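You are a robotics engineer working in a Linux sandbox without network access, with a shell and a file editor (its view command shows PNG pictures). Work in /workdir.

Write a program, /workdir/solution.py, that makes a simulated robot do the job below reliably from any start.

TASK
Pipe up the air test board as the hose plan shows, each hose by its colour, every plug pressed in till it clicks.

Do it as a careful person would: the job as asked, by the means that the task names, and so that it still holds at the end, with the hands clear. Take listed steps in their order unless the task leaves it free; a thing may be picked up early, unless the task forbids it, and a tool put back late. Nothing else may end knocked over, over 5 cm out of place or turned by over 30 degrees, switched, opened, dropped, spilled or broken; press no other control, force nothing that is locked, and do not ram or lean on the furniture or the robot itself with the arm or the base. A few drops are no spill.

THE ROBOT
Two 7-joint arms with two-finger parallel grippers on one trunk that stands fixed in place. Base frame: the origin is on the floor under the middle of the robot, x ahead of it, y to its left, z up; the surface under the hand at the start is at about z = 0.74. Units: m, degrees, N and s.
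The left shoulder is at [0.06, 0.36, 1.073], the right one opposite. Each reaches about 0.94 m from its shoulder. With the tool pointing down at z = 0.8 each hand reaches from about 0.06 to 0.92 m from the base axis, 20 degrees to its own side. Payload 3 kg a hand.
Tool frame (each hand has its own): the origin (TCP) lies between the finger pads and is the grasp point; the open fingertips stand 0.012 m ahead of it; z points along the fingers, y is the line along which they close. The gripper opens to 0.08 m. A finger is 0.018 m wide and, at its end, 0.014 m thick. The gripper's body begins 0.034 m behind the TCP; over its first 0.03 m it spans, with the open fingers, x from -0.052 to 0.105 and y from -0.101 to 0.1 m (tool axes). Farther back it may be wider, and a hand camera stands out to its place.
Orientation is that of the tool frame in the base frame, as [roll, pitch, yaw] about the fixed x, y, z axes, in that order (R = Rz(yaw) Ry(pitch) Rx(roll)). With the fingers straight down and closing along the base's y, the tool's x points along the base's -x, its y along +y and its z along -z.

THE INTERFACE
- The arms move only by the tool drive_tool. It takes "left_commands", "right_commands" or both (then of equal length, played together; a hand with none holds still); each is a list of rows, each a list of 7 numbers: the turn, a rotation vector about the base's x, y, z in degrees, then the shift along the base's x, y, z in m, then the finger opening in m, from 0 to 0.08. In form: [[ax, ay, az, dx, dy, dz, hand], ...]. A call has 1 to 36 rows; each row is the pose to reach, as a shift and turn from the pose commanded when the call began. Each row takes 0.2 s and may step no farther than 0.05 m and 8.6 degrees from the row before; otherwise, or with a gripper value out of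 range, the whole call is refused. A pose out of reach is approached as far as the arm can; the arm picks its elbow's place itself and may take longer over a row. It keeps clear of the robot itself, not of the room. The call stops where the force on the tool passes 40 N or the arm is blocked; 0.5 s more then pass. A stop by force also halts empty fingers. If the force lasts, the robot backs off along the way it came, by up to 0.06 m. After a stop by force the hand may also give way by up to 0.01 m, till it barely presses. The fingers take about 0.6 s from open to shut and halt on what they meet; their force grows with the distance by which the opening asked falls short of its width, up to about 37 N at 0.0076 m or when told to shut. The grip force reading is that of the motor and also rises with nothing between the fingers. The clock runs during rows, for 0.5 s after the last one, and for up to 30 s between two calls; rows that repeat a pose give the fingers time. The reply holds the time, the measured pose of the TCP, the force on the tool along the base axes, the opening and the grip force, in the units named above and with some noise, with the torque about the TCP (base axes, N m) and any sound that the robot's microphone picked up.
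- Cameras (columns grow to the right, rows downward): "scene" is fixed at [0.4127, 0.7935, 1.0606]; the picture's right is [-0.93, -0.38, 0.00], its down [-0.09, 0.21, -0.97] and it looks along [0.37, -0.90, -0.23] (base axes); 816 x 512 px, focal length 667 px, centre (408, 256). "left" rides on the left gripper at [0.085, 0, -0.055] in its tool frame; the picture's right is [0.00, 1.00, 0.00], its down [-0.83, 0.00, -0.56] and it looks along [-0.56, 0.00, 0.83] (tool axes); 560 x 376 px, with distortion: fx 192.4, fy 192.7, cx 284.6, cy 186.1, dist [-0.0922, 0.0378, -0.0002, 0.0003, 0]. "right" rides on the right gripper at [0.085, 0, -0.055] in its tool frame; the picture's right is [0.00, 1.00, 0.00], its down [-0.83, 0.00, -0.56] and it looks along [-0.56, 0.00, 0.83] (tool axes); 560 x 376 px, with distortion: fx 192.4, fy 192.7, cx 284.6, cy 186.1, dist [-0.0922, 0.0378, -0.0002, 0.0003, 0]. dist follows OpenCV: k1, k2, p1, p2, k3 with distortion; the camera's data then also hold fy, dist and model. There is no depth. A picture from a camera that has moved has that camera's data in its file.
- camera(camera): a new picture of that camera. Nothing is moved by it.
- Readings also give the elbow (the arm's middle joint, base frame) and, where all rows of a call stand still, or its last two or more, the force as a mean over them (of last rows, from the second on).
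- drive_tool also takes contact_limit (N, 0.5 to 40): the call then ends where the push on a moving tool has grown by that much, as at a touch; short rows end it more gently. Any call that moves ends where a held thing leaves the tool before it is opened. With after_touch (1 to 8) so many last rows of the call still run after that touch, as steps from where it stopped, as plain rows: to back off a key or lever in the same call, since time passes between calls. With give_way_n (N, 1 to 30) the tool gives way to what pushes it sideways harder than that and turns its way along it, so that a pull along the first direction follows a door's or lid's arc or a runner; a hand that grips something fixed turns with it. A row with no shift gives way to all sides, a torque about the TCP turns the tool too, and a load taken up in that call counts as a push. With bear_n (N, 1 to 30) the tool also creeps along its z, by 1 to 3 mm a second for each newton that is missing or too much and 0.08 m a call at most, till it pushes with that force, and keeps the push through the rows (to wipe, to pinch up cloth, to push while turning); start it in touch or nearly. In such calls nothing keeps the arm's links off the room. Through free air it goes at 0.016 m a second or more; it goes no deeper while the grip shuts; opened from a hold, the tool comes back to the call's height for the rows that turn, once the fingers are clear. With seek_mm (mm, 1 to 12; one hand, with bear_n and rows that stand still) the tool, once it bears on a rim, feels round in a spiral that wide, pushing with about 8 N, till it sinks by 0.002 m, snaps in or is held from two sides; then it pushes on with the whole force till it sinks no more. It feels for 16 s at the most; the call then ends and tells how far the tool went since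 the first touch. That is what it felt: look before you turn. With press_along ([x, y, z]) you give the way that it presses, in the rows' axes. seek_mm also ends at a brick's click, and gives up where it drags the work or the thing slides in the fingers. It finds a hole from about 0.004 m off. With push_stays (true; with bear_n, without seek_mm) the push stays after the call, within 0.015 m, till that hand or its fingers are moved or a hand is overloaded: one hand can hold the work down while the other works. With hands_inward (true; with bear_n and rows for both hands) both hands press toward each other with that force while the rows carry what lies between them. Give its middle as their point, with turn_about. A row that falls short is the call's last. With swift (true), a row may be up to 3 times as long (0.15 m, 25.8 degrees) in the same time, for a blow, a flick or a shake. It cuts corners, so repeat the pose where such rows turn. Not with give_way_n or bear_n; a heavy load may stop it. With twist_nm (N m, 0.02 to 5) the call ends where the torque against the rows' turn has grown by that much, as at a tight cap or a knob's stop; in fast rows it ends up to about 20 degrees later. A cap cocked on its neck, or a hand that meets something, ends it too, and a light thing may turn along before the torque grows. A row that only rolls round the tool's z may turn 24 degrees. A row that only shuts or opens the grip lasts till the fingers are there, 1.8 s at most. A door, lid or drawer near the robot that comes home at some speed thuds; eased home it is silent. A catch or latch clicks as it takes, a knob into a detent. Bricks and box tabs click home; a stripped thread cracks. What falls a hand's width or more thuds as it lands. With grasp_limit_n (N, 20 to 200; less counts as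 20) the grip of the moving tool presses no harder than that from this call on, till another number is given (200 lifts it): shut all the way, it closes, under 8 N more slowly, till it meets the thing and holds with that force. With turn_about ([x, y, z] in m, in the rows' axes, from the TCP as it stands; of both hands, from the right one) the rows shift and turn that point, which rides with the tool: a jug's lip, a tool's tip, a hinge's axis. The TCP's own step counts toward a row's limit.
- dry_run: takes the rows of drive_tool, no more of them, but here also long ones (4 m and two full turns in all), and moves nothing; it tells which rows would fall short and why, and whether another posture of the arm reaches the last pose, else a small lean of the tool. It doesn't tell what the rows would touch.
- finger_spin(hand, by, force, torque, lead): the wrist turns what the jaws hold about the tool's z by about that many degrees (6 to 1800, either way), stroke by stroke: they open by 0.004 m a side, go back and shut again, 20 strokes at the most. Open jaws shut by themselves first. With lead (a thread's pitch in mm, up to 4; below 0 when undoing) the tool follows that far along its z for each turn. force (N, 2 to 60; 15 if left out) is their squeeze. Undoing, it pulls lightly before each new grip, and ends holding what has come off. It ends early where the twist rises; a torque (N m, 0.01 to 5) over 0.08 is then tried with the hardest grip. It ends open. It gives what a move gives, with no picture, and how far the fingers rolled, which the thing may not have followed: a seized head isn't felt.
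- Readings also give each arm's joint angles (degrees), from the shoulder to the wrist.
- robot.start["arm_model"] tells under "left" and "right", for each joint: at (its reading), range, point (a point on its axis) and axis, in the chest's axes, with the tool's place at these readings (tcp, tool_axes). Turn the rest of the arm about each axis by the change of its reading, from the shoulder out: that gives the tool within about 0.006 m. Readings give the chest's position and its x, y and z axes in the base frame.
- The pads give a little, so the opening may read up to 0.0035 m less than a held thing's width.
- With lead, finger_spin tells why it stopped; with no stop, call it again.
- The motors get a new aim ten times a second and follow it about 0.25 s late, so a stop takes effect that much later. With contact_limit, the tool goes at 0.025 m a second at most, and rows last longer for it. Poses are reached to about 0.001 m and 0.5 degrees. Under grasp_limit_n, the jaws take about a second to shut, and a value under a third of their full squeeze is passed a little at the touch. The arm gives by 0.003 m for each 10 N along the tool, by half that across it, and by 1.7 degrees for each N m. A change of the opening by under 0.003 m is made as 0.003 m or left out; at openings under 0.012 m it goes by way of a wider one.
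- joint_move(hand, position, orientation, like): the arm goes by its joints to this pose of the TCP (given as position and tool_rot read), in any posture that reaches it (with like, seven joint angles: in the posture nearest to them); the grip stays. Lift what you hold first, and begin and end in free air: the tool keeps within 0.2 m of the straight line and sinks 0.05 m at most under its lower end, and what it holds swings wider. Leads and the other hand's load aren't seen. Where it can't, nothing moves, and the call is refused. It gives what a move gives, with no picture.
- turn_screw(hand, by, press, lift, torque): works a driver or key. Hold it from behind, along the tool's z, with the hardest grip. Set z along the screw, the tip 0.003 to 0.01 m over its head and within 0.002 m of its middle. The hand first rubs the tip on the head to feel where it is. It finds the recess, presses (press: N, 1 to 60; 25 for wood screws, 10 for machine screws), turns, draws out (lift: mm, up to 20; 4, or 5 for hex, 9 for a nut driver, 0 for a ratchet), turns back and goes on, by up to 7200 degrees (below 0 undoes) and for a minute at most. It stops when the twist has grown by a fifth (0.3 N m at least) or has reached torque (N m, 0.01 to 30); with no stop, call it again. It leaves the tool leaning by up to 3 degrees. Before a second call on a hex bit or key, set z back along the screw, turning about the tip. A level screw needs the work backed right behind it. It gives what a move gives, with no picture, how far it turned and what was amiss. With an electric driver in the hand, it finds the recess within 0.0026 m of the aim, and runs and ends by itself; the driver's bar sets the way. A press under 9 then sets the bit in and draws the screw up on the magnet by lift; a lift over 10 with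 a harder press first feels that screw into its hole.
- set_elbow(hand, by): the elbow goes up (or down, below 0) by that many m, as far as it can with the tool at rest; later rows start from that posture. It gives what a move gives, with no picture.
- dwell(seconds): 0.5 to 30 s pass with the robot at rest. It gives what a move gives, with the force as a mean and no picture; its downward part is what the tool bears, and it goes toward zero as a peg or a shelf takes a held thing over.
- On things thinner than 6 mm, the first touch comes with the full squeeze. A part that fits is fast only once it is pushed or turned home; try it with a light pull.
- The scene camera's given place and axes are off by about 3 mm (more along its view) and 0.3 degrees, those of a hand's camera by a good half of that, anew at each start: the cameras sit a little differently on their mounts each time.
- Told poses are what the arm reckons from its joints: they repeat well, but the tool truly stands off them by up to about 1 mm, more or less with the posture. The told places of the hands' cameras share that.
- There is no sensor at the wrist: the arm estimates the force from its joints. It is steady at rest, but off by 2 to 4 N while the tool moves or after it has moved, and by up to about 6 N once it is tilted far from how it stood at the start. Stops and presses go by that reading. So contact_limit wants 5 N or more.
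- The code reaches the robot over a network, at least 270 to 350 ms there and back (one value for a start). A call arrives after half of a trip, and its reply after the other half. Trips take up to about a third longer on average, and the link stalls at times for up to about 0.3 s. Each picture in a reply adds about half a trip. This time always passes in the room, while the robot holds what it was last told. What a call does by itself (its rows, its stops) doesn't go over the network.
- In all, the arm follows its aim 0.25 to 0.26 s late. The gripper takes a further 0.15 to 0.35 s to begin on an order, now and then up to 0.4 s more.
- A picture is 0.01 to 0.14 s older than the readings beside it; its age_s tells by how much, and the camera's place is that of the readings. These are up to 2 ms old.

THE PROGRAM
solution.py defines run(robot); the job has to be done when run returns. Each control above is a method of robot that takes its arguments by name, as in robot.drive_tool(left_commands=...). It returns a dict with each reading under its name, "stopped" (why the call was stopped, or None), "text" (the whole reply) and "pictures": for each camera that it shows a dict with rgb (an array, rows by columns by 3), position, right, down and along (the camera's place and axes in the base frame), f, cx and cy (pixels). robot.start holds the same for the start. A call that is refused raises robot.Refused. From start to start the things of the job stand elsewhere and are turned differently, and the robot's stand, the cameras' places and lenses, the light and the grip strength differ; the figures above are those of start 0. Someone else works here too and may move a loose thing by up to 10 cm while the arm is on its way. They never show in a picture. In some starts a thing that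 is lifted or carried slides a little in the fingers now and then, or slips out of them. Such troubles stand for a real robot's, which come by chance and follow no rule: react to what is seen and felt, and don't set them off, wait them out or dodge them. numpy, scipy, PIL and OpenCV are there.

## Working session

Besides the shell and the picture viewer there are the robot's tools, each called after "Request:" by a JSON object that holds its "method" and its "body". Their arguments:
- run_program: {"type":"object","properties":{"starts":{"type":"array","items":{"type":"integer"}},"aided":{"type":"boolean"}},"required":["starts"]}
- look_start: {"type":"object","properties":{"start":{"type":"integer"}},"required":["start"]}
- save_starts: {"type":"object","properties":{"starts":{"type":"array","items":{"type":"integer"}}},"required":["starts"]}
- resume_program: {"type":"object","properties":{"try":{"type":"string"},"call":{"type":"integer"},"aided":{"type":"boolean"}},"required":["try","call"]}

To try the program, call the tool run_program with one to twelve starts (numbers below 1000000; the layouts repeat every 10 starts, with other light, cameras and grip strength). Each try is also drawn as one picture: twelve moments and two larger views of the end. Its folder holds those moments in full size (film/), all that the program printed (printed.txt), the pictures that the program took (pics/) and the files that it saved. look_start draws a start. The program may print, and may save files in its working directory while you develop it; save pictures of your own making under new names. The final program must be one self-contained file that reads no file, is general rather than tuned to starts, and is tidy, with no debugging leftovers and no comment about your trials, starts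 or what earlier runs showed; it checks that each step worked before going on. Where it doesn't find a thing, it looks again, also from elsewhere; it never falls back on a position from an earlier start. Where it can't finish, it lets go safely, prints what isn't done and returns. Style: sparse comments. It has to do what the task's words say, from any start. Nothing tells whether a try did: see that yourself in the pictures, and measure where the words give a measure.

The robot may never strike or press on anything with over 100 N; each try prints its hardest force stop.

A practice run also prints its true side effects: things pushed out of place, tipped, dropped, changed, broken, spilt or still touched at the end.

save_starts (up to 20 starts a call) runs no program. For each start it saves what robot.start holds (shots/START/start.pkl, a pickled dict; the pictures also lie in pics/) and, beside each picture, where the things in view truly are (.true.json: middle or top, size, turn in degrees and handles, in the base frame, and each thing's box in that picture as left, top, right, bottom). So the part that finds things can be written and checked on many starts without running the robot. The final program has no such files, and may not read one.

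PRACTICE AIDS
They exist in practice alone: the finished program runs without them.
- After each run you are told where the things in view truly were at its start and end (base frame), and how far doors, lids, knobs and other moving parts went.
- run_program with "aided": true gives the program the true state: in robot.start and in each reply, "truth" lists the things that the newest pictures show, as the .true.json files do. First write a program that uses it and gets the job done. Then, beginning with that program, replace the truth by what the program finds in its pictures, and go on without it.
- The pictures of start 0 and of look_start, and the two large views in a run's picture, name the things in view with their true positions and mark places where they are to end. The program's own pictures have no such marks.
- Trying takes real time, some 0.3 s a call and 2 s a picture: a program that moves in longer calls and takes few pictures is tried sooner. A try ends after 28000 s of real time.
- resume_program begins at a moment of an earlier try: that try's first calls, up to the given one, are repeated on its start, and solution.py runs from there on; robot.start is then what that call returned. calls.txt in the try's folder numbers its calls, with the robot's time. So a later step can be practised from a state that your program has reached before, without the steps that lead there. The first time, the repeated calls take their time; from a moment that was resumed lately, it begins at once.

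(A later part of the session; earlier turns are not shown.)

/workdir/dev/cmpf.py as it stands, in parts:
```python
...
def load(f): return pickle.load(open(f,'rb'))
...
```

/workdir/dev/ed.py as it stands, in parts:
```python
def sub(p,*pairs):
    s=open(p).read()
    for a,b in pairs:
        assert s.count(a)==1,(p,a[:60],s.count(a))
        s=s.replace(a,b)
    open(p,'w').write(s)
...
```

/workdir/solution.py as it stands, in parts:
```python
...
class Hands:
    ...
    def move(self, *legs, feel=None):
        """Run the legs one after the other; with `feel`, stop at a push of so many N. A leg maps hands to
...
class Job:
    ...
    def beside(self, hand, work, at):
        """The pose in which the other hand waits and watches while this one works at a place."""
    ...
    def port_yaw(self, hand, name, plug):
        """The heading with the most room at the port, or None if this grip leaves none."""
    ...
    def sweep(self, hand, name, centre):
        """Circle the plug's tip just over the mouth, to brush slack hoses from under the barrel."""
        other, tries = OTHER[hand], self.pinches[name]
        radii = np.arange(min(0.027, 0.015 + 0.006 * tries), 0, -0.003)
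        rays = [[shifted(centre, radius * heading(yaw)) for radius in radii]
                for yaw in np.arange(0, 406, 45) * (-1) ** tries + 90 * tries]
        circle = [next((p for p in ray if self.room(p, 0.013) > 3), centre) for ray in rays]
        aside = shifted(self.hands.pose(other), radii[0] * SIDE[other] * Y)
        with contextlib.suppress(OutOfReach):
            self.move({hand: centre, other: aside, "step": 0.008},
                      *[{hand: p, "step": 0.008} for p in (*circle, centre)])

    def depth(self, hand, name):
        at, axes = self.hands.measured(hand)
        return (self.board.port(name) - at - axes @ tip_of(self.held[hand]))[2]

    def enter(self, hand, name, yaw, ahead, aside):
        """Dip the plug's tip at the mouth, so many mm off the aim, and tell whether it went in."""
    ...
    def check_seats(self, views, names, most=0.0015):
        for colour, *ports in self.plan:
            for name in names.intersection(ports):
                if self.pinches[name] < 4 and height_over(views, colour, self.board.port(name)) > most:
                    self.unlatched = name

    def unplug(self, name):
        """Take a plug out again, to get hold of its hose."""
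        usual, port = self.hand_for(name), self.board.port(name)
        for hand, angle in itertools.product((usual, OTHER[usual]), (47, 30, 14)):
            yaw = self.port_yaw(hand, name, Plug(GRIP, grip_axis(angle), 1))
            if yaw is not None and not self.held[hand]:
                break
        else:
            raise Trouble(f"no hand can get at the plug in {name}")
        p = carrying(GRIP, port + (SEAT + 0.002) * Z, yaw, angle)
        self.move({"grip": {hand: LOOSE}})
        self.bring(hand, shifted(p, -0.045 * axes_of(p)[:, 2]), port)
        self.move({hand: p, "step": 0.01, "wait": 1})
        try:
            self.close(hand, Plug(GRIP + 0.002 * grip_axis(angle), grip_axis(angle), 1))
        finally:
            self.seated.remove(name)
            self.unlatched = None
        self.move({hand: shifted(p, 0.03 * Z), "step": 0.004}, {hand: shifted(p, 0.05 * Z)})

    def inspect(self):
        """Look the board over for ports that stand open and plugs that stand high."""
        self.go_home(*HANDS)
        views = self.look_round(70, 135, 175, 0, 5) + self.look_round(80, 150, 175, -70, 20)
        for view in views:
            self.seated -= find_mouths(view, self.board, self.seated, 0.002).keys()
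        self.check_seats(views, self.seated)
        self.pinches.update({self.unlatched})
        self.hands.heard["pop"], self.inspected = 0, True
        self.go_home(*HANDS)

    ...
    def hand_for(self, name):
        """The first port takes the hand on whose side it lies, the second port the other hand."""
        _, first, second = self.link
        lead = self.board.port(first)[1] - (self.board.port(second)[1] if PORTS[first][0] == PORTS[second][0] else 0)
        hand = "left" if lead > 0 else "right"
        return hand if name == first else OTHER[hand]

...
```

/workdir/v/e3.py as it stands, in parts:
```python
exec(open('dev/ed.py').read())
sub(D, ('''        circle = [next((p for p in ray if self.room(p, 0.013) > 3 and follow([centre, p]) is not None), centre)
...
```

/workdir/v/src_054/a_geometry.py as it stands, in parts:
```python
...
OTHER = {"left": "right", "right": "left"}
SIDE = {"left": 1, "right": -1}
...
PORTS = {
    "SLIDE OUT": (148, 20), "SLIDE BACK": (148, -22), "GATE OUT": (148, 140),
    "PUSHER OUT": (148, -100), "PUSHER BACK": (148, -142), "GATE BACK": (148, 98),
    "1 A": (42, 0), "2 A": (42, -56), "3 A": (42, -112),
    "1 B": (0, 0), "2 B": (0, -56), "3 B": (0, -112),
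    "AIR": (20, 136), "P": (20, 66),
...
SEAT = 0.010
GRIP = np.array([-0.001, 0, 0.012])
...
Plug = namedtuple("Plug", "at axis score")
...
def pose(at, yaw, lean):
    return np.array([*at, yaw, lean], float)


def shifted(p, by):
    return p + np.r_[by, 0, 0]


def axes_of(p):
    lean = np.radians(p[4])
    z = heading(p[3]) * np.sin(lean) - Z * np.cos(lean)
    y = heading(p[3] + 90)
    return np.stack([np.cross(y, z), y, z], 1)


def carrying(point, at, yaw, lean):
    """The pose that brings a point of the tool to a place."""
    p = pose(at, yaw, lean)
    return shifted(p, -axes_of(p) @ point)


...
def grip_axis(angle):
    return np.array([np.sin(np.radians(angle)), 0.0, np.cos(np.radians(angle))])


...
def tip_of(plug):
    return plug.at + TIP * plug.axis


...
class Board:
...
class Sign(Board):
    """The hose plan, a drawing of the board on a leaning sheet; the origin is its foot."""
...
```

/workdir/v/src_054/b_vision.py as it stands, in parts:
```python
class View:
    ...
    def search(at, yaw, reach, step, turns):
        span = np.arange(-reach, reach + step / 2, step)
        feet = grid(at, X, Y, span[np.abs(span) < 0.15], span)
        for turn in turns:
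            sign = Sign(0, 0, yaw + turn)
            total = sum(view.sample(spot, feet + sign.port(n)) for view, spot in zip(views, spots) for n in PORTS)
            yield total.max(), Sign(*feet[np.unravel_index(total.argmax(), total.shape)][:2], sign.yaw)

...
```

View /workdir/v/a.png

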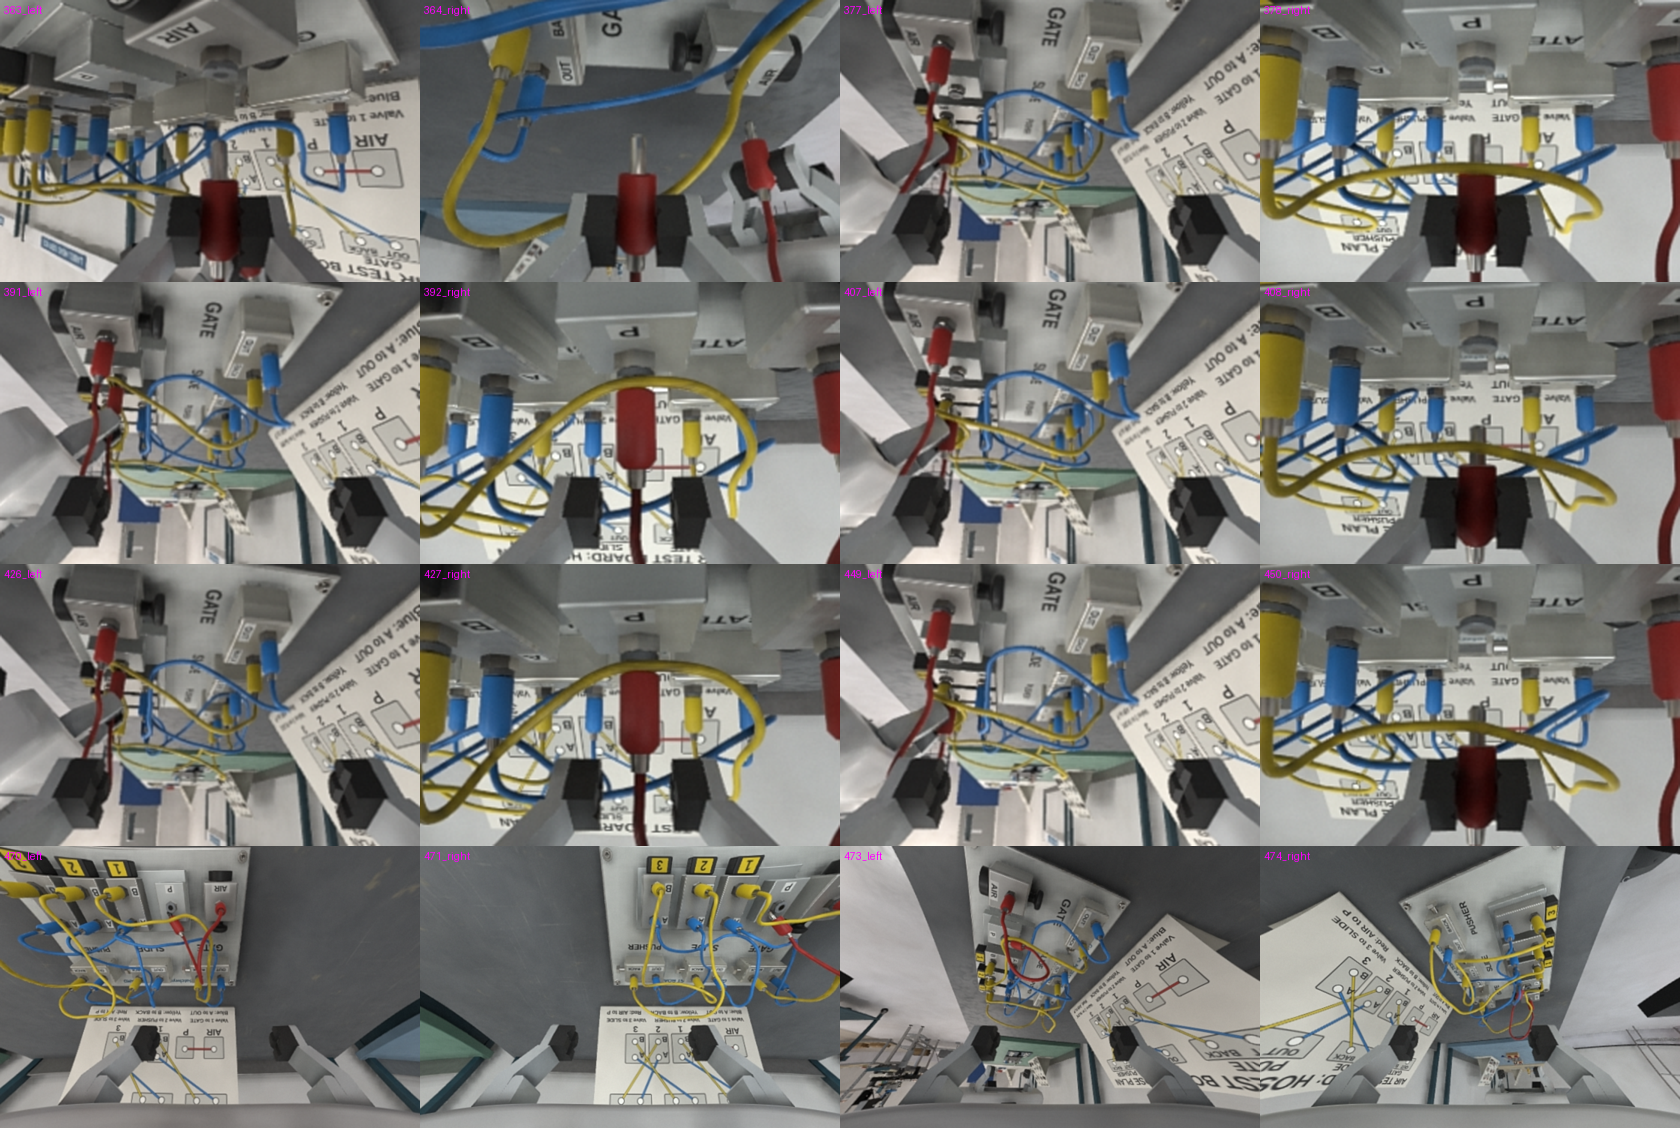

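```bash
cd /workdir && python3 - <<'E'
exec(open('dev/ed.py').read())
sub(D,("""        aside = shifted(self.hands.pose(other), radii[0] * SIDE[other] * Y)
        with contextlib.suppress(OutOfReach):
            self.move({hand: centre, other: aside, "step": 0.008},
                      *[{hand: p, "step": 0.008} for p in (*circle, centre)])
""","""        aside = shifted(self.hands.pose(other), radii[0] * SIDE[other] * Y)
        descent = [{hand: centre, other: aside, "step": 0.008}]
        if tries > 1:
            # A hose that springs back stays hooked on the stem: lift clear of it and come down off the middle.
            circle, up = circle[1:], 0.065 * Z
            descent = [{hand: shifted(centre, up), other: shifted(aside, 0.6 * up), "step": 0.012, "wait": 2},
                       {hand: shifted(circle[0], up), "step": 0.012}, {hand: circle[0], other: aside, "step": 0.008}]
        with contextlib.suppress(OutOfReach):
            self.move(*descent, *[{hand: p, "step": 0.008} for p in (*circle, centre)])
"""),
("""            self.seated.remove(name)
""","""            self.seated.discard(name)
"""),
("""        self.check_seats(views, self.seated)
""","""        if self.unlatched not in self.seated:
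            self.unlatched = None
        self.check_seats(views, self.seated)
"""))
E
cat src/*.py > solution.py && python3 -m py_compile solution.py && awk 'length>120' solution.py | wc -l; grep -n "^HANG\|^PORTS\|^SEAT\|^TIP\|^GRIP" -A1 src/a_geometry.py
python3 - <<'E'
import pickle, glob
exec(open('/workdir/solution.py').read())
np.set_printoptions(precision=0, suppress=True, linewidth=200)
start=pickle.load(open(sorted(glob.glob('/workdir/shots/*/start.pkl'))[0],'rb'))
class R:
    Refused=RuntimeError
R.start=start
def NEED(a, b): return 1000 * (np.linalg.norm(a[0] - 0.0435 * a[1] - b[0] + 0.0435 * b[1]) + 0.046)
s=pickle.load(open('/workdir/runs/053_start180/s0064.pkl','rb'))
job=Job(R); job.board=Board(*s['board']); job.plan=s['plan']
import inspect as I
print([n for n in globals() if 'Sign' in n or 'sign' in n])
job.sign=Board(s['sign'][0],s['sign'][1],job.board.origin[2],s['sign'][2]) if 'Sign' not in globals() else Sign(*s['sign'])
H=job.hands
for link in job.plan:
    job.link=link
    for name in link[1:]:
        hand=job.hand_for(name); other=OTHER[hand]
        job.seated=set(PORTS)-({name} if name==link[2] else set(link[1:]))
        for ang in (47,15):
            plug=Plug(GRIP,grip_axis(ang),1); yaw=job.port_yaw(hand,name,plug)
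            if yaw is not None: break
        if yaw is None: print(name,'no yaw'); continue
        job.held[hand]=plug; job.held[other]=Plug(GRIP,grip_axis(47),1) if name==link[1] else None
        port=job.board.port(name); p=carrying(tip_of(plug),port+0.025*Z,yaw,ang); q=job.beside(hand,p,port)
        out=[]
        for tries in (1,2,3,4):
            H.aim={hand:(p[:3],axes_of(p)),other:(q[:3],axes_of(q))}; H.opening={hand:0.0,other:0.0 if job.held[other] else 0.08}
            job.pinches[name]=tries; got=[]
            H.send=lambda rows,l: got.extend(rows) or []
            centre=carrying(tip_of(plug),port+0.0025*Z,yaw,ang); job.sweep(hand,name,centre)
            if not got: out.append('MEET'); continue
            room=min(job.room(r[hand][0],0.013) for r in got); need=0
            for r in got:
                ends=[(r[h][0][:3]+axes_of(r[h][0])@x.at,axes_of(r[h][0])@x.axis) for h,x in job.held.items() if x]
                if len(ends)<2: ends.append((job.board.port(link[1])+SEAT*Z,-Z))
                need=max(need,NEED(*ends))
            out.append(f'n{len(got)} room{room:.0f} need{need:.0f}')
        print(link[0],name,ang,out)
E
```

```text
0
31:PORTS = {
32-    "SLIDE OUT": (148, 20), "SLIDE BACK": (148, -22), "GATE OUT": (148, 140),
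--
47:TIP = 0.0235
48-RIMS = ((0.0095, 0.0061), (0.0084, 0.007), (-0.0145, 0.007), (-0.0171, 0.005))
--
51:SEAT = 0.010
52:GRIP = np.array([-0.001, 0, 0.012])
53-FINGERTIP = np.array([0.009, 0, 0.012])
54:HANG = {"blue": 0.26, "yellow": 0.26, "red": 0.145}
55-LOOSE = 0.024
['Sign', 'spot_sign']
blue SLIDE OUT 15 ['n33 room4 need238', 'n46 room4 need248', 'n46 room4 need248', 'n46 room4 need248']
blue 3 A 15 ['n34 room5 need237', 'n47 room4 need258', 'n47 room4 need258', 'n47 room4 need243']
yellow SLIDE BACK 15 ['n30 room4 need224', 'n46 room4 need234', 'n46 room4 need234', 'n43 room4 need234']
yellow 3 B 47 ['n36 room4 need240', 'n47 room3 need261', 'n47 room3 need261', 'n45 room3 need246']
blue GATE OUT 47 ['n33 room3 need224', 'n46 room3 need234', 'n46 room3 need234', 'n46 room3 need234']
blue 1 A 15 ['n36 room3 need243', 'n47 room3 need264', 'n47 room3 need264', 'n47 room3 need249']
blue PUSHER OUT 15 ['n33 room4 need238', 'n46 room4 need248', 'n46 room4 need248', 'n46 room4 need248']
blue 2 A 15 ['n36 room4 need181', 'n47 room4 need197', 'n47 room4 need197', 'n47 room4 need187']
yellow PUSHER BACK 47 ['n30 room4 need224', 'n46 room3 need234', 'n46 room3 need234', 'n43 room3 need234']
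yellow 2 B 47 ['n36 room4 need238', 'n47 room3 need244', 'n47 room3 need244', 'n45 room3 need244']
yellow GATE BACK 15 ['n30 room4 need238', 'n46 room4 need248', 'n46 room4 need248', 'n43 room4 need248']
yellow 1 B 47 ['n36 room4 need245', 'n47 room3 need266', 'n47 room3 need266', 'n47 room3 need251']
red AIR 47 ['n36 room27 need162', 'n47 room27 need170', 'n47 room27 need170', 'n47 room27 need170']
red P 47 ['n36 room7 need138', 'n47 room3 need168', 'n47 room3 need168', 'n47 room3 need153']
```

```bash
cd /workdir && python3 - <<'E'
import glob,re,collections
mx=collections.defaultdict(list)
for f in sorted(glob.glob('runs/04*/log.txt')+glob.glob('runs/03*/log.txt')):
    cur=None
    for l in open(f):
        m=re.match(r"(insert|unplug) \[(.*)\]",l)
        if m: cur='red' if re.search("'(P|AIR)'",l) else 'other'
        if l.startswith('fetch'): cur=None
        m=re.search(r'need(\d+)',l)
        if m and cur and int(m[1])>0: mx[cur].append((int(m[1]),f[5:17],re.sub(r' q\[[^]]*\]','',l.strip())[:150]))
for k,v in mx.items():
    v.sort(reverse=True); print(k,len(v),[x[0] for x in v[:400:20]])
    for x in v[:60:12]: print('  ',x)
E
```

```text
other 5182 [287, 281, 280, 280, 279, 279, 279, 278, 278, 277, 272, 271, 271, 270, 269, 262, 262, 262, 260, 260]
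   (287, '043_start99/', '#194 t564 gap49 room84 need287 l [ 832.1    0.  1001.6] y-70 l40 F[ 0 -2  1] w12.6 r [ 804.6 -159.7  938.2] y30 l22 F[-2  0  0] w12.6')
   (281, '048_start136', '#256 t759 gap46 room94 need281 l [723.2  62.4 937.8] y-0 l15 F[-2 -3  1] w12.6 r [ 775.4  -97.5 1008.6] y80 l32 F[0 0 0] w13.0')
   (281, '043_start85/', '#31 t65 gap47 room124 need281 l [ 776.   171.6 1009.2] y-80 l32 F[ 0 -2  0] w13.0 r [724.8  11.5 938.3] y-0 l20 F[0 0 1] w13.0')
   (280, '048_start131', '#127 t384 gap47 room92 need280 l [801.9  88.9 938. ] y-25 l26 F[-2 -1 -1] w12.9 r [ 830.7  -70.8 1002.4] y70 l40 F[-2  0 -4] w12.5')
   (280, '046_start126', '#166 t480 gap51 room91 need280 l [ 833.9   51.8 1002.2] y-70 l40 F[-1 -2  2] w12.6 r [ 805.8 -107.1  938.6] y30 l26 F[-3 -1  1] w12.6')
red 772 [165, 162, 161, 159, 157, 156, 156, 155, 154, 154, 154, 154, 152, 152, 152, 152, 152, 152, 152, 152]
   (165, '048_start138', '#343 t1000 gap80 room0 need165 l [675.8  38.6 814.1] y-40 l52 F[ 5 -6 17] w12.9  heard: snap')
   (163, '043_start97/', '#325 t958 gap60 room-1 need163 l [676.2 188.  814.1] y-40 l51 F[ 6  1 22] w13.0  heard: snap')
   (162, '043_start99/', '#355 t1046 gap71 room-0 need162 l [676.5  88.1 814.6] y-40 l49 F[ 4 -3 24] w12.6  heard: snap')
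   (161, '046_start130', '#308 t956 gap69 room1 need161 l [676.6  88.  815.6] y-40 l46 F[ 3  0 18] w12.5  heard: snap')
   (161, '043_start109', '#353 t1002 gap69 room-1 need161 l [677.   88.1 813.9] y-40 l45 F[ 2 -2 22] w12.6  heard: snap')
```

```bash
cd /workdir && sed -i 's/circle\[1:\], 0.065 \* Z/circle[1:], 0.06 * Z/; s/shifted(aside, 0.6 \* up)/shifted(aside, 0.8 * up)/' src/d_job.py && cat src/*.py > solution.py && python3 -m py_compile solution.py && awk 'length>120' solution.py | wc -l && diff v/final_054.py solution.py; cp solution.py v/final_055.py; cp -r src v/src_055
```

```text
0
1137a1138,1143
>         descent = [{hand: centre, other: aside, "step": 0.008}]
>         if tries > 1:
>             # A hose that springs back stays hooked on the stem: lift clear of it and come down off the middle.
>             circle, up = circle[1:], 0.06 * Z
>             descent = [{hand: shifted(centre, up), other: shifted(aside, 0.8 * up), "step": 0.012, "wait": 2},
>                        {hand: shifted(circle[0], up), "step": 0.012}, {hand: circle[0], other: aside, "step": 0.008}]
1139,1140c1145
<             self.move({hand: centre, other: aside, "step": 0.008},
<                       *[{hand: p, "step": 0.008} for p in (*circle, centre)])
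---
>             self.move(*descent, *[{hand: p, "step": 0.008} for p in (*circle, centre)])
1264c1269
<             self.seated.remove(name)
---
>             self.seated.discard(name)
1273a1279,1280
>         if self.unlatched not in self.seated:
>             self.unlatched = None
```

Request:
{"method": "run_program", "body": {"starts": [198,218,200,201,202,203,204,205,206,207,208,259]}}

```text
start 198: the program ran to its end; ended at 1031 s after 349 calls; force stops 0; side effects: none; picture: runs/055_start198/film.png
truly, at the start (base frame, m): blue air hose middle [0.723, 0.229, 0.743]; blue hose plug middle [0.677, 0.14, 0.747], turned 161.0 degrees; blue hose plug middle [0.712, 0.128, 0.747], turned 162.0 degrees; blue air hose middle [0.706, -0.492, 0.743]; blue hose plug middle [0.705, -0.391, 0.747], turned -10.0 degrees; blue hose plug middle [0.743, -0.398, 0.747], turned 169.0 degrees; blue air hose middle [0.787, -0.463, 0.743]; blue hose plug middle [0.812, -0.365, 0.747], turned -25.0 degrees; blue hose plug middle [0.847, -0.381, 0.747], turned 154.0 degrees; yellow air hose middle [0.6, -0.447, 0.743]; yellow hose plug middle [0.617, -0.348, 0.747], turned 154.0 degrees; yellow hose plug middle [0.653, -0.361, 0.747], turned 157.0 degrees; yellow air hose middle [0.791, 0.223, 0.743]; yellow hose plug middle [0.76, 0.126, 0.747], turned -5.0 degrees; yellow hose plug middle [0.798, 0.123, 0.747], turned 173.0 degrees; yellow air hose middle [0.852, 0.238, 0.743]
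truly, at the end (base frame, m): blue air hose middle [0.744, -0.01, 0.828]; blue hose plug middle [0.706, -0.104, 0.808], turned -105.0 degrees; blue hose plug middle [0.812, 0.036, 0.808], turned 158.0 degrees; blue air hose middle [0.75, -0.122, 0.836]; blue hose plug middle [0.812, -0.084, 0.808], turned 29.0 degrees; blue hose plug middle [0.706, -0.216, 0.808], turned -69.0 degrees; blue air hose middle [0.791, -0.147, 0.824]; blue hose plug middle [0.812, -0.204, 0.808], turned 27.0 degrees; blue hose plug middle [0.706, -0.16, 0.808], turned -71.0 degrees; yellow air hose middle [0.757, -0.191, 0.855]; yellow hose plug middle [0.664, -0.216, 0.808], turned -95.0 degrees; yellow hose plug middle [0.812, -0.126, 0.808], turned 30.0 degrees; yellow air hose middle [0.768, -0.168, 0.862]; yellow hose plug middle [0.664, -0.16, 0.808], turned 174.0 degrees; yellow hose plug middle [0.812, -0.246, 0.808], turned -109.0 degrees; yellow air hose middle [0.717, -0.022, 0.836]

start 218: the program ran to its end; ended at 1060 s after 356 calls; force stops 0; side effects: none; picture: runs/055_start218/film.png
truly, at the start (base frame, m): blue air hose middle [0.723, 0.229, 0.743]; blue hose plug middle [0.677, 0.14, 0.747], turned 161.0 degrees; blue hose plug middle [0.712, 0.128, 0.747], turned 162.0 degrees; blue air hose middle [0.706, -0.492, 0.743]; blue hose plug middle [0.705, -0.391, 0.747], turned -10.0 degrees; blue hose plug middle [0.743, -0.398, 0.747], turned 169.0 degrees; blue air hose middle [0.787, -0.463, 0.743]; blue hose plug middle [0.812, -0.365, 0.747], turned -25.0 degrees; blue hose plug middle [0.847, -0.381, 0.747], turned 154.0 degrees; yellow air hose middle [0.6, -0.447, 0.743]; yellow hose plug middle [0.617, -0.348, 0.747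], turned 154.0 degrees; yellow hose plug middle [0.653, -0.361, 0.747], turned 157.0 degrees; yellow air hose middle [0.791, 0.223, 0.743]; yellow hose plug middle [0.76, 0.126, 0.747], turned -5.0 degrees; yellow hose plug middle [0.798, 0.123, 0.747], turned 173.0 degrees; yellow air hose middle [0.852, 0.238, 0.743]
truly, at the end (base frame, m): blue air hose middle [0.747, -0.02, 0.821]; blue hose plug middle [0.706, -0.104, 0.808], turned -104.0 degrees; blue hose plug middle [0.812, 0.036, 0.808], turned 151.0 degrees; blue air hose middle [0.788, -0.167, 0.842]; blue hose plug middle [0.812, -0.084, 0.808], turned 20.0 degrees; blue hose plug middle [0.706, -0.216, 0.808], turned -67.0 degrees; blue air hose middle [0.794, -0.143, 0.849]; blue hose plug middle [0.812, -0.204, 0.808], turned 26.0 degrees; blue hose plug middle [0.706, -0.16, 0.808], turned -84.0 degrees; yellow air hose middle [0.756, -0.192, 0.856]; yellow hose plug middle [0.664, -0.216, 0.808], turned -92.0 degrees; yellow hose plug middle [0.812, -0.126, 0.808], turned 29.0 degrees; yellow air hose middle [0.769, -0.17, 0.864]; yellow hose plug middle [0.665, -0.16, 0.808], turned 175.0 degrees; yellow hose plug middle [0.812, -0.246, 0.808], turned -120.0 degrees; yellow air hose middle [0.738, -0.033, 0.869]

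start 200: the program ran to its end; ended at 1596 s after 601 calls; force stops 0; side effects: none; picture: runs/055_start200/film.png
truly, at the start (base frame, m): blue air hose middle [0.643, 0.302, 0.743]; blue hose plug middle [0.678, 0.207, 0.747], turned 31.0 degrees; blue hose plug middle [0.71, 0.226, 0.747], turned -150.0 degrees; blue air hose middle [0.732, -0.446, 0.743]; blue hose plug middle [0.703, -0.349, 0.747], turned 6.0 degrees; blue hose plug middle [0.741, -0.345, 0.747], turned -175.0 degrees; blue air hose middle [0.807, -0.415, 0.743]; blue hose plug middle [0.783, -0.317, 0.747], turned 3.0 degrees; blue hose plug middle [0.821, -0.315, 0.747], turned -178.0 degrees; yellow air hose middle [0.643, -0.453, 0.743]; yellow hose plug middle [0.613, -0.356, 0.747], turned -179.0 degrees; yellow hose plug middle [0.651, -0.352, 0.747], turned -176.0 degrees; yellow air hose middle [0.769, 0.268, 0.743]; yellow hose plug middle [0.765, 0.167, 0.747], turned 10.0 degrees; yellow hose plug middle [0.803, 0.172, 0.747], turned -173.0 degrees; yellow air hose middle [0.877, 0.311, 0.743]
truly, at the end (base frame, m): blue air hose middle [0.762, 0.037, 0.848]; blue hose plug middle [0.706, -0.054, 0.808], turned -101.0 degrees; blue hose plug middle [0.812, 0.086, 0.808], turned 159.0 degrees; blue air hose middle [0.788, -0.117, 0.84]; blue hose plug middle [0.812, -0.034, 0.808], turned 20.0 degrees; blue hose plug middle [0.706, -0.166, 0.808], turned -67.0 degrees; blue air hose middle [0.792, -0.089, 0.841]; blue hose plug middle [0.812, -0.154, 0.808], turned 34.0 degrees; blue hose plug middle [0.706, -0.11, 0.808], turned -77.0 degrees; yellow air hose middle [0.756, -0.143, 0.859]; yellow hose plug middle [0.664, -0.166, 0.808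], turned -94.0 degrees; yellow hose plug middle [0.812, -0.076, 0.808], turned 43.0 degrees; yellow air hose middle [0.768, -0.12, 0.864]; yellow hose plug middle [0.664, -0.11, 0.808], turned 174.0 degrees; yellow hose plug middle [0.812, -0.196, 0.808], turned -121.0 degrees; yellow air hose middle [0.721, -0.464, 0.759]
Trying again: this grip does not bring the plug into port GATE BACK
Trying again: the left hand missed its plug
Trying again: the left hand missed its plug
Trying again: the left hand missed its plug
Trying again: the left hand missed its plug
Trying again: the left hand missed its plug
Trying again: the left hand missed its plug
Trying again: the left hand missed its plug
Trying again: the left hand missed its plug
Trying again: the left hand missed its plug
Trying again: the left hand missed its plug
Trying again: the left hand missed its plug
Not done: the yellow hose from 1 B to GATE BACK.
Not done: the red hose from P to AIR.

start 201: the program ran to its end; ended at 1134 s after 386 calls; force stops 0; side effects: none; picture: runs/055_start201/film.png
truly, at the start (base frame, m): blue air hose middle [0.663, 0.309, 0.743]; blue hose plug middle [0.666, 0.208, 0.747], turned 13.0 degrees; blue hose plug middle [0.703, 0.216, 0.747], turned -168.0 degrees; blue air hose middle [0.681, -0.43, 0.744]; blue hose plug middle [0.709, -0.334, 0.747], turned 154.0 degrees; blue hose plug middle [0.737, -0.345, 0.747], turned 154.0 degrees; blue air hose middle [0.849, -0.392, 0.743]; blue hose plug middle [0.848, -0.291, 0.747], turned -10.0 degrees; blue hose plug middle [0.885, -0.298, 0.747], turned 169.0 degrees; yellow air hose middle [0.641, -0.405, 0.744]; yellow hose plug middle [0.618, -0.304, 0.747], turned 5.0 degrees; yellow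 hose plug middle [0.65, -0.309, 0.747], turned 6.0 degrees; yellow air hose middle [0.796, 0.31, 0.743]; yellow hose plug middle [0.761, 0.215, 0.747], turned -7.0 degrees; yellow hose plug middle [0.798, 0.209, 0.747], turned 169.0 degrees; yellow air hose middle [0.862, 0.265, 0.743]
truly, at the end (base frame, m): blue air hose middle [0.776, -0.11, 0.813]; blue hose plug middle [0.812, -0.034, 0.808], turned -74.0 degrees; blue hose plug middle [0.706, -0.166, 0.808], turned 174.0 degrees; blue air hose middle [0.754, -0.162, 0.868]; blue hose plug middle [0.706, -0.11, 0.808], turned -113.0 degrees; blue hose plug middle [0.812, -0.154, 0.808], turned 22.0 degrees; blue air hose middle [0.799, -0.014, 0.844]; blue hose plug middle [0.706, -0.054, 0.808], turned -7.0 degrees; blue hose plug middle [0.812, 0.086, 0.808], turned -71.0 degrees; yellow air hose middle [0.728, 0.024, 0.852]; yellow hose plug middle [0.812, 0.044, 0.808], turned -67.0 degrees; yellow hose plug middle [0.664, -0.054, 0.808], turned -2.0 degrees; yellow air hose middle [0.75, -0.104, 0.868]; yellow hose plug middle [0.664, -0.166, 0.808], turned 174.0 degrees; yellow hose plug middle [0.812, -0.076, 0.808], turned -104.0 degrees; yellow air hose middle [0.767, -0.122, 0.871]

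start 202: the program ran to its end; ended at 1558 s after 536 calls; force stops 0; side effects: none; picture: runs/055_start202/film.png
truly, at the start (base frame, m): blue air hose middle [0.685, 0.319, 0.743]; blue hose plug middle [0.666, 0.219, 0.747], turned 0.0 degrees; blue hose plug middle [0.704, 0.219, 0.747], turned 179.0 degrees; blue air hose middle [0.723, -0.425, 0.743]; blue hose plug middle [0.702, -0.325, 0.747], turned 1.0 degrees; blue hose plug middle [0.74, -0.325, 0.747], turned -180.0 degrees; blue air hose middle [0.859, -0.424, 0.743]; blue hose plug middle [0.853, -0.322, 0.747], turned -7.0 degrees; blue hose plug middle [0.89, -0.327, 0.747], turned 172.0 degrees; yellow air hose middle [0.636, -0.396, 0.743]; yellow hose plug middle [0.616, -0.296, 0.747], turned 175.0 degrees; yellow hose plug middle [0.654, -0.296, 0.747], turned 178.0 degrees; yellow air hose middle [0.777, 0.27, 0.743]; yellow hose plug middle [0.746, 0.174, 0.747], turned -6.0 degrees; yellow hose plug middle [0.783, 0.168, 0.747], turned 171.0 degrees; yellow air hose middle [0.854, 0.281, 0.743]
truly, at the end (base frame, m): blue air hose middle [0.744, 0.032, 0.833]; blue hose plug middle [0.706, -0.054, 0.808], turned -104.0 degrees; blue hose plug middle [0.812, 0.086, 0.808], turned 160.0 degrees; blue air hose middle [0.759, -0.076, 0.829]; blue hose plug middle [0.812, -0.034, 0.808], turned 30.0 degrees; blue hose plug middle [0.706, -0.166, 0.808], turned -62.0 degrees; blue air hose middle [0.795, -0.093, 0.84]; blue hose plug middle [0.812, -0.154, 0.808], turned 27.0 degrees; blue hose plug middle [0.706, -0.11, 0.808], turned -64.0 degrees; yellow air hose middle [0.738, -0.164, 0.882]; yellow hose plug middle [0.664, -0.11, 0.808], turned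 -92.0 degrees; yellow hose plug middle [0.812, -0.196, 0.808], turned 17.0 degrees; yellow air hose middle [0.752, -0.101, 0.836]; yellow hose plug middle [0.664, -0.166, 0.808], turned 176.0 degrees; yellow hose plug middle [0.812, -0.076, 0.808], turned -105.0 degrees; yellow air hose middle [0.773, -0.032, 0.858]
Trying again: the plug is not home in GATE BACK
Trying again: the plug went beside port GATE BACK
Trying again: the plug is not home in P
Trying again: the plug is not home in P

start 203: the program ran to its end; ended at 1108 s after 362 calls; force stops 0; side effects: none; picture: runs/055_start203/film.png
truly, at the start (base frame, m): blue air hose middle [0.69, 0.296, 0.743]; blue hose plug middle [0.664, 0.198, 0.747], turned -4.0 degrees; blue hose plug middle [0.702, 0.196, 0.747], turned 175.0 degrees; blue air hose middle [0.719, -0.393, 0.743]; blue hose plug middle [0.701, -0.287, 0.747], turned 3.0 degrees; blue hose plug middle [0.739, -0.3, 0.747], turned -176.0 degrees; blue air hose middle [0.823, -0.433, 0.746]; blue hose plug middle [0.809, -0.336, 0.747], turned -168.0 degrees; blue hose plug middle [0.846, -0.336, 0.748], turned -177.0 degrees; yellow air hose middle [0.632, -0.423, 0.743]; yellow hose plug middle [0.616, -0.323, 0.747], turned 173.0 degrees; yellow hose plug middle [0.654, -0.324, 0.747], turned 176.0 degrees; yellow air hose middle [0.768, 0.303, 0.743]; yellow hose plug middle [0.757, 0.202, 0.747], turned 7.0 degrees; yellow hose plug middle [0.795, 0.205, 0.747], turned -176.0 degrees; yellow air hose middle [0.852, 0.295, 0.743]
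truly, at the end (base frame, m): blue air hose middle [0.735, 0.041, 0.826]; blue hose plug middle [0.706, -0.054, 0.808], turned -104.0 degrees; blue hose plug middle [0.812, 0.086, 0.808], turned 150.0 degrees; blue air hose middle [0.789, -0.117, 0.839]; blue hose plug middle [0.812, -0.034, 0.808], turned 18.0 degrees; blue hose plug middle [0.706, -0.166, 0.808], turned -59.0 degrees; blue air hose middle [0.786, -0.1, 0.829]; blue hose plug middle [0.706, -0.11, 0.808], turned -7.0 degrees; blue hose plug middle [0.812, -0.154, 0.808], turned -146.0 degrees; yellow air hose middle [0.756, -0.141, 0.858]; yellow hose plug middle [0.664, -0.166, 0.808], turned -96.0 degrees; yellow hose plug middle [0.812, -0.076, 0.808], turned 29.0 degrees; yellow air hose middle [0.768, -0.116, 0.857]; yellow hose plug middle [0.664, -0.11, 0.808], turned 169.0 degrees; yellow hose plug middle [0.812, -0.196, 0.808], turned -103.0 degrees; yellow air hose middle [0.772, -0.033, 0.858]

start 204: the program ran to its end; ended at 984 s after 332 calls; force stops 0; side effects: none; picture: runs/055_start204/film.png
truly, at the start (base frame, m): blue air hose middle [0.702, 0.344, 0.743]; blue hose plug middle [0.656, 0.254, 0.747], turned -16.0 degrees; blue hose plug middle [0.692, 0.243, 0.747], turned 163.0 degrees; blue air hose middle [0.735, -0.393, 0.743]; blue hose plug middle [0.7, -0.297, 0.747], turned 10.0 degrees; blue hose plug middle [0.738, -0.291, 0.747], turned -172.0 degrees; blue air hose middle [0.836, -0.328, 0.743]; blue hose plug middle [0.872, -0.233, 0.747], turned -31.0 degrees; blue hose plug middle [0.905, -0.253, 0.747], turned 148.0 degrees; yellow air hose middle [0.663, -0.385, 0.743]; yellow hose plug middle [0.622, -0.293, 0.747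], turned -172.0 degrees; yellow hose plug middle [0.659, -0.284, 0.747], turned -170.0 degrees; yellow air hose middle [0.787, 0.352, 0.743]; yellow hose plug middle [0.752, 0.257, 0.747], turned -7.0 degrees; yellow hose plug middle [0.79, 0.25, 0.747], turned 169.0 degrees; yellow air hose middle [0.88, 0.319, 0.743]
truly, at the end (base frame, m): blue air hose middle [0.76, 0.085, 0.834]; blue hose plug middle [0.706, -0.004, 0.808], turned -104.0 degrees; blue hose plug middle [0.812, 0.136, 0.808], turned 159.0 degrees; blue air hose middle [0.799, -0.081, 0.836]; blue hose plug middle [0.706, -0.116, 0.808], turned 7.0 degrees; blue hose plug middle [0.812, 0.016, 0.808], turned -72.0 degrees; blue air hose middle [0.792, -0.039, 0.842]; blue hose plug middle [0.812, -0.104, 0.808], turned 27.0 degrees; blue hose plug middle [0.706, -0.06, 0.808], turned -66.0 degrees; yellow air hose middle [0.755, -0.093, 0.858]; yellow hose plug middle [0.664, -0.116, 0.808], turned -96.0 degrees; yellow hose plug middle [0.812, -0.026, 0.808], turned 43.0 degrees; yellow air hose middle [0.769, -0.068, 0.858]; yellow hose plug middle [0.664, -0.06, 0.808], turned 174.0 degrees; yellow hose plug middle [0.812, -0.146, 0.808], turned -120.0 degrees; yellow air hose middle [0.772, 0.016, 0.858]

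start 205: the program ran to its end; ended at 1161 s after 388 calls; force stops 0; side effects: none; picture: runs/055_start205/film.png
truly, at the start (base frame, m): blue air hose middle [0.646, 0.312, 0.743]; blue hose plug middle [0.646, 0.211, 0.747], turned 11.0 degrees; blue hose plug middle [0.683, 0.219, 0.747], turned -170.0 degrees; blue air hose middle [0.691, -0.407, 0.743]; blue hose plug middle [0.687, -0.305, 0.747], turned -8.0 degrees; blue hose plug middle [0.725, -0.311, 0.747], turned 171.0 degrees; blue air hose middle [0.824, -0.388, 0.743]; blue hose plug middle [0.79, -0.293, 0.747], turned 9.0 degrees; blue hose plug middle [0.828, -0.287, 0.747], turned -172.0 degrees; yellow air hose middle [0.576, -0.41, 0.743]; yellow hose plug middle [0.562, -0.31, 0.747], turned 172.0 degrees; yellow hose plug middle [0.6, -0.312, 0.747], turned 175.0 degrees; yellow air hose middle [0.746, 0.315, 0.743]; yellow hose plug middle [0.758, 0.214, 0.747], turned 19.0 degrees; yellow hose plug middle [0.794, 0.225, 0.747], turned -164.0 degrees; yellow air hose middle [0.848, 0.275, 0.743]
truly, at the end (base frame, m): blue air hose middle [0.75, 0.035, 0.853]; blue hose plug middle [0.706, -0.054, 0.808], turned -105.0 degrees; blue hose plug middle [0.812, 0.086, 0.808], turned 151.0 degrees; blue air hose middle [0.789, -0.119, 0.855]; blue hose plug middle [0.812, -0.034, 0.808], turned 17.0 degrees; blue hose plug middle [0.706, -0.166, 0.808], turned -67.0 degrees; blue air hose middle [0.793, -0.089, 0.841]; blue hose plug middle [0.812, -0.154, 0.808], turned 26.0 degrees; blue hose plug middle [0.706, -0.11, 0.808], turned -65.0 degrees; yellow air hose middle [0.736, -0.167, 0.879]; yellow hose plug middle [0.664, -0.11, 0.808], turned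 -91.0 degrees; yellow hose plug middle [0.812, -0.196, 0.808], turned 15.0 degrees; yellow air hose middle [0.753, -0.11, 0.873]; yellow hose plug middle [0.664, -0.166, 0.808], turned 164.0 degrees; yellow hose plug middle [0.812, -0.076, 0.808], turned -104.0 degrees; yellow air hose middle [0.77, -0.038, 0.848]
Trying again: the plug is not home in GATE BACK

start 206: the program ran to its end; ended at 998 s after 335 calls; force stops 0; side effects: none; picture: runs/055_start206/film.png
truly, at the start (base frame, m): blue air hose middle [0.703, 0.381, 0.743]; blue hose plug middle [0.677, 0.283, 0.747], turned -4.0 degrees; blue hose plug middle [0.714, 0.28, 0.747], turned 175.0 degrees; blue air hose middle [0.688, -0.356, 0.743]; blue hose plug middle [0.662, -0.257, 0.747], turned 4.0 degrees; blue hose plug middle [0.7, -0.255, 0.747], turned -177.0 degrees; blue air hose middle [0.832, -0.399, 0.743]; blue hose plug middle [0.779, -0.312, 0.747], turned 21.0 degrees; blue hose plug middle [0.815, -0.299, 0.747], turned -160.0 degrees; yellow air hose middle [0.545, -0.331, 0.743]; yellow hose plug middle [0.574, -0.234, 0.747], turned -28.0 degrees; yellow hose plug middle [0.608, -0.251, 0.747], turned -27.0 degrees; yellow air hose middle [0.774, 0.334, 0.743]; yellow hose plug middle [0.751, 0.235, 0.747], turned -1.0 degrees; yellow hose plug middle [0.789, 0.233, 0.747], turned 176.0 degrees; yellow air hose middle [0.833, 0.359, 0.743]
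truly, at the end (base frame, m): blue air hose middle [0.758, 0.081, 0.848]; blue hose plug middle [0.706, -0.004, 0.808], turned -104.0 degrees; blue hose plug middle [0.812, 0.136, 0.808], turned 156.0 degrees; blue air hose middle [0.795, -0.066, 0.869]; blue hose plug middle [0.812, 0.016, 0.808], turned -109.0 degrees; blue hose plug middle [0.706, -0.116, 0.808], turned 6.0 degrees; blue air hose middle [0.795, -0.043, 0.854]; blue hose plug middle [0.812, -0.104, 0.808], turned 27.0 degrees; blue hose plug middle [0.706, -0.06, 0.808], turned -77.0 degrees; yellow air hose middle [0.735, -0.117, 0.88]; yellow hose plug middle [0.664, -0.06, 0.808], turned -105.0 degrees; yellow hose plug middle [0.812, -0.146, 0.808], turned 15.0 degrees; yellow air hose middle [0.719, -0.034, 0.846]; yellow hose plug middle [0.664, -0.116, 0.808], turned 170.0 degrees; yellow hose plug middle [0.812, -0.026, 0.808], turned -89.0 degrees; yellow air hose middle [0.774, 0.018, 0.857]

start 207: the program ran to its end; ended at 1129 s after 387 calls; force stops 0; side effects: none; picture: runs/055_start207/film.png
truly, at the start (base frame, m): blue air hose middle [0.67, 0.375, 0.743]; blue hose plug middle [0.667, 0.274, 0.747], turned 10.0 degrees; blue hose plug middle [0.705, 0.281, 0.747], turned -171.0 degrees; blue air hose middle [0.673, -0.294, 0.745]; blue hose plug middle [0.699, -0.197, 0.747], turned 153.0 degrees; blue hose plug middle [0.735, -0.211, 0.747], turned 155.0 degrees; blue air hose middle [0.811, -0.295, 0.743]; blue hose plug middle [0.828, -0.195, 0.747], turned -20.0 degrees; blue hose plug middle [0.864, -0.208, 0.747], turned 159.0 degrees; yellow air hose middle [0.665, -0.315, 0.745]; yellow hose plug middle [0.595, -0.245, 0.747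], turned 32.0 degrees; yellow hose plug middle [0.621, -0.223, 0.747], turned 18.0 degrees; yellow air hose middle [0.775, 0.417, 0.743]; yellow hose plug middle [0.759, 0.317, 0.747], turned 4.0 degrees; yellow hose plug middle [0.797, 0.318, 0.747], turned -179.0 degrees; yellow air hose middle [0.869, 0.391, 0.743]
truly, at the end (base frame, m): blue air hose middle [0.748, 0.028, 0.843]; blue hose plug middle [0.706, -0.066, 0.808], turned -83.0 degrees; blue hose plug middle [0.812, 0.066, 0.808], turned 148.0 degrees; blue air hose middle [0.752, -0.062, 0.87]; blue hose plug middle [0.706, -0.01, 0.808], turned -103.0 degrees; blue hose plug middle [0.812, -0.054, 0.808], turned 27.0 degrees; blue air hose middle [0.797, 0.086, 0.832]; blue hose plug middle [0.706, 0.046, 0.808], turned -10.0 degrees; blue hose plug middle [0.812, 0.186, 0.808], turned -74.0 degrees; yellow air hose middle [0.735, -0.07, 0.876]; yellow hose plug middle [0.664, -0.01, 0.808], turned -88.0 degrees; yellow hose plug middle [0.812, -0.096, 0.808], turned 20.0 degrees; yellow air hose middle [0.771, -0.049, 0.831]; yellow hose plug middle [0.812, 0.024, 0.808], turned -166.0 degrees; yellow hose plug middle [0.664, -0.066, 0.808], turned -118.0 degrees; yellow air hose middle [0.771, 0.066, 0.836]

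start 208: the program ran to its end; ended at 1031 s after 343 calls; force stops 0; side effects: none; picture: runs/055_start208/film.png
truly, at the start (base frame, m): blue air hose middle [0.723, 0.229, 0.743]; blue hose plug middle [0.677, 0.14, 0.747], turned 161.0 degrees; blue hose plug middle [0.712, 0.128, 0.747], turned 162.0 degrees; blue air hose middle [0.706, -0.492, 0.743]; blue hose plug middle [0.705, -0.391, 0.747], turned -10.0 degrees; blue hose plug middle [0.743, -0.398, 0.747], turned 169.0 degrees; blue air hose middle [0.787, -0.463, 0.743]; blue hose plug middle [0.812, -0.365, 0.747], turned -25.0 degrees; blue hose plug middle [0.847, -0.381, 0.747], turned 154.0 degrees; yellow air hose middle [0.6, -0.447, 0.743]; yellow hose plug middle [0.617, -0.348, 0.747], turned 154.0 degrees; yellow hose plug middle [0.653, -0.361, 0.747], turned 157.0 degrees; yellow air hose middle [0.791, 0.223, 0.743]; yellow hose plug middle [0.76, 0.126, 0.747], turned -5.0 degrees; yellow hose plug middle [0.798, 0.123, 0.747], turned 173.0 degrees; yellow air hose middle [0.852, 0.238, 0.743]
truly, at the end (base frame, m): blue air hose middle [0.759, -0.019, 0.84]; blue hose plug middle [0.706, -0.104, 0.808], turned -106.0 degrees; blue hose plug middle [0.812, 0.036, 0.808], turned 152.0 degrees; blue air hose middle [0.752, -0.127, 0.828]; blue hose plug middle [0.812, -0.084, 0.808], turned 32.0 degrees; blue hose plug middle [0.706, -0.216, 0.808], turned -71.0 degrees; blue air hose middle [0.793, -0.149, 0.825]; blue hose plug middle [0.812, -0.204, 0.808], turned 33.0 degrees; blue hose plug middle [0.706, -0.16, 0.808], turned -80.0 degrees; yellow air hose middle [0.756, -0.192, 0.858]; yellow hose plug middle [0.664, -0.216, 0.808], turned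 -92.0 degrees; yellow hose plug middle [0.812, -0.126, 0.808], turned 42.0 degrees; yellow air hose middle [0.767, -0.17, 0.866]; yellow hose plug middle [0.664, -0.16, 0.808], turned 173.0 degrees; yellow hose plug middle [0.812, -0.246, 0.808], turned -121.0 degrees; yellow air hose middle [0.715, -0.019, 0.832]

start 259: the program ran to its end; ended at 1221 s after 418 calls; force stops 0; side effects: none; picture: runs/055_start259/film.png
truly, at the start (base frame, m): blue air hose middle [0.678, 0.269, 0.743]; blue hose plug middle [0.672, 0.168, 0.747], turned 8.0 degrees; blue hose plug middle [0.71, 0.174, 0.747], turned -173.0 degrees; blue air hose middle [0.669, -0.443, 0.743]; blue hose plug middle [0.675, -0.342, 0.747], turned -14.0 degrees; blue hose plug middle [0.712, -0.351, 0.747], turned 165.0 degrees; blue air hose middle [0.834, -0.409, 0.743]; blue hose plug middle [0.776, -0.326, 0.747], turned 25.0 degrees; blue hose plug middle [0.811, -0.31, 0.747], turned -157.0 degrees; yellow air hose middle [0.599, -0.387, 0.743]; yellow hose plug middle [0.56, -0.294, 0.747], turned -173.0 degrees; yellow hose plug middle [0.597, -0.286, 0.747], turned -171.0 degrees; yellow air hose middle [0.763, 0.325, 0.744]; yellow hose plug middle [0.757, 0.225, 0.747], turned -176.0 degrees; yellow hose plug middle [0.776, 0.226, 0.747], turned 180.0 degrees; yellow air hose middle [0.801, 0.333, 0.744]
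truly, at the end (base frame, m): blue air hose middle [0.788, -0.123, 0.821]; blue hose plug middle [0.812, -0.034, 0.808], turned -70.0 degrees; blue hose plug middle [0.706, -0.166, 0.808], turned 174.0 degrees; blue air hose middle [0.785, -0.097, 0.873]; blue hose plug middle [0.706, -0.11, 0.808], turned -172.0 degrees; blue hose plug middle [0.812, -0.154, 0.808], turned 167.0 degrees; blue air hose middle [0.797, -0.015, 0.845]; blue hose plug middle [0.706, -0.054, 0.808], turned -5.0 degrees; blue hose plug middle [0.812, 0.086, 0.808], turned -78.0 degrees; yellow air hose middle [0.755, -0.144, 0.857]; yellow hose plug middle [0.664, -0.166, 0.808], turned -103.0 degrees; yellow hose plug middle [0.812, -0.076, 0.808], turned 44.0 degrees; yellow air hose middle [0.761, -0.025, 0.873]; yellow hose plug middle [0.664, -0.054, 0.808], turned -23.0 degrees; yellow hose plug middle [0.812, 0.044, 0.808], turned 7.0 degrees; yellow air hose middle [0.766, -0.12, 0.869]
Trying again: stopped in row 7 
Trying again: stopped in row 7 
Trying again: a plug slipped in the fingers
```

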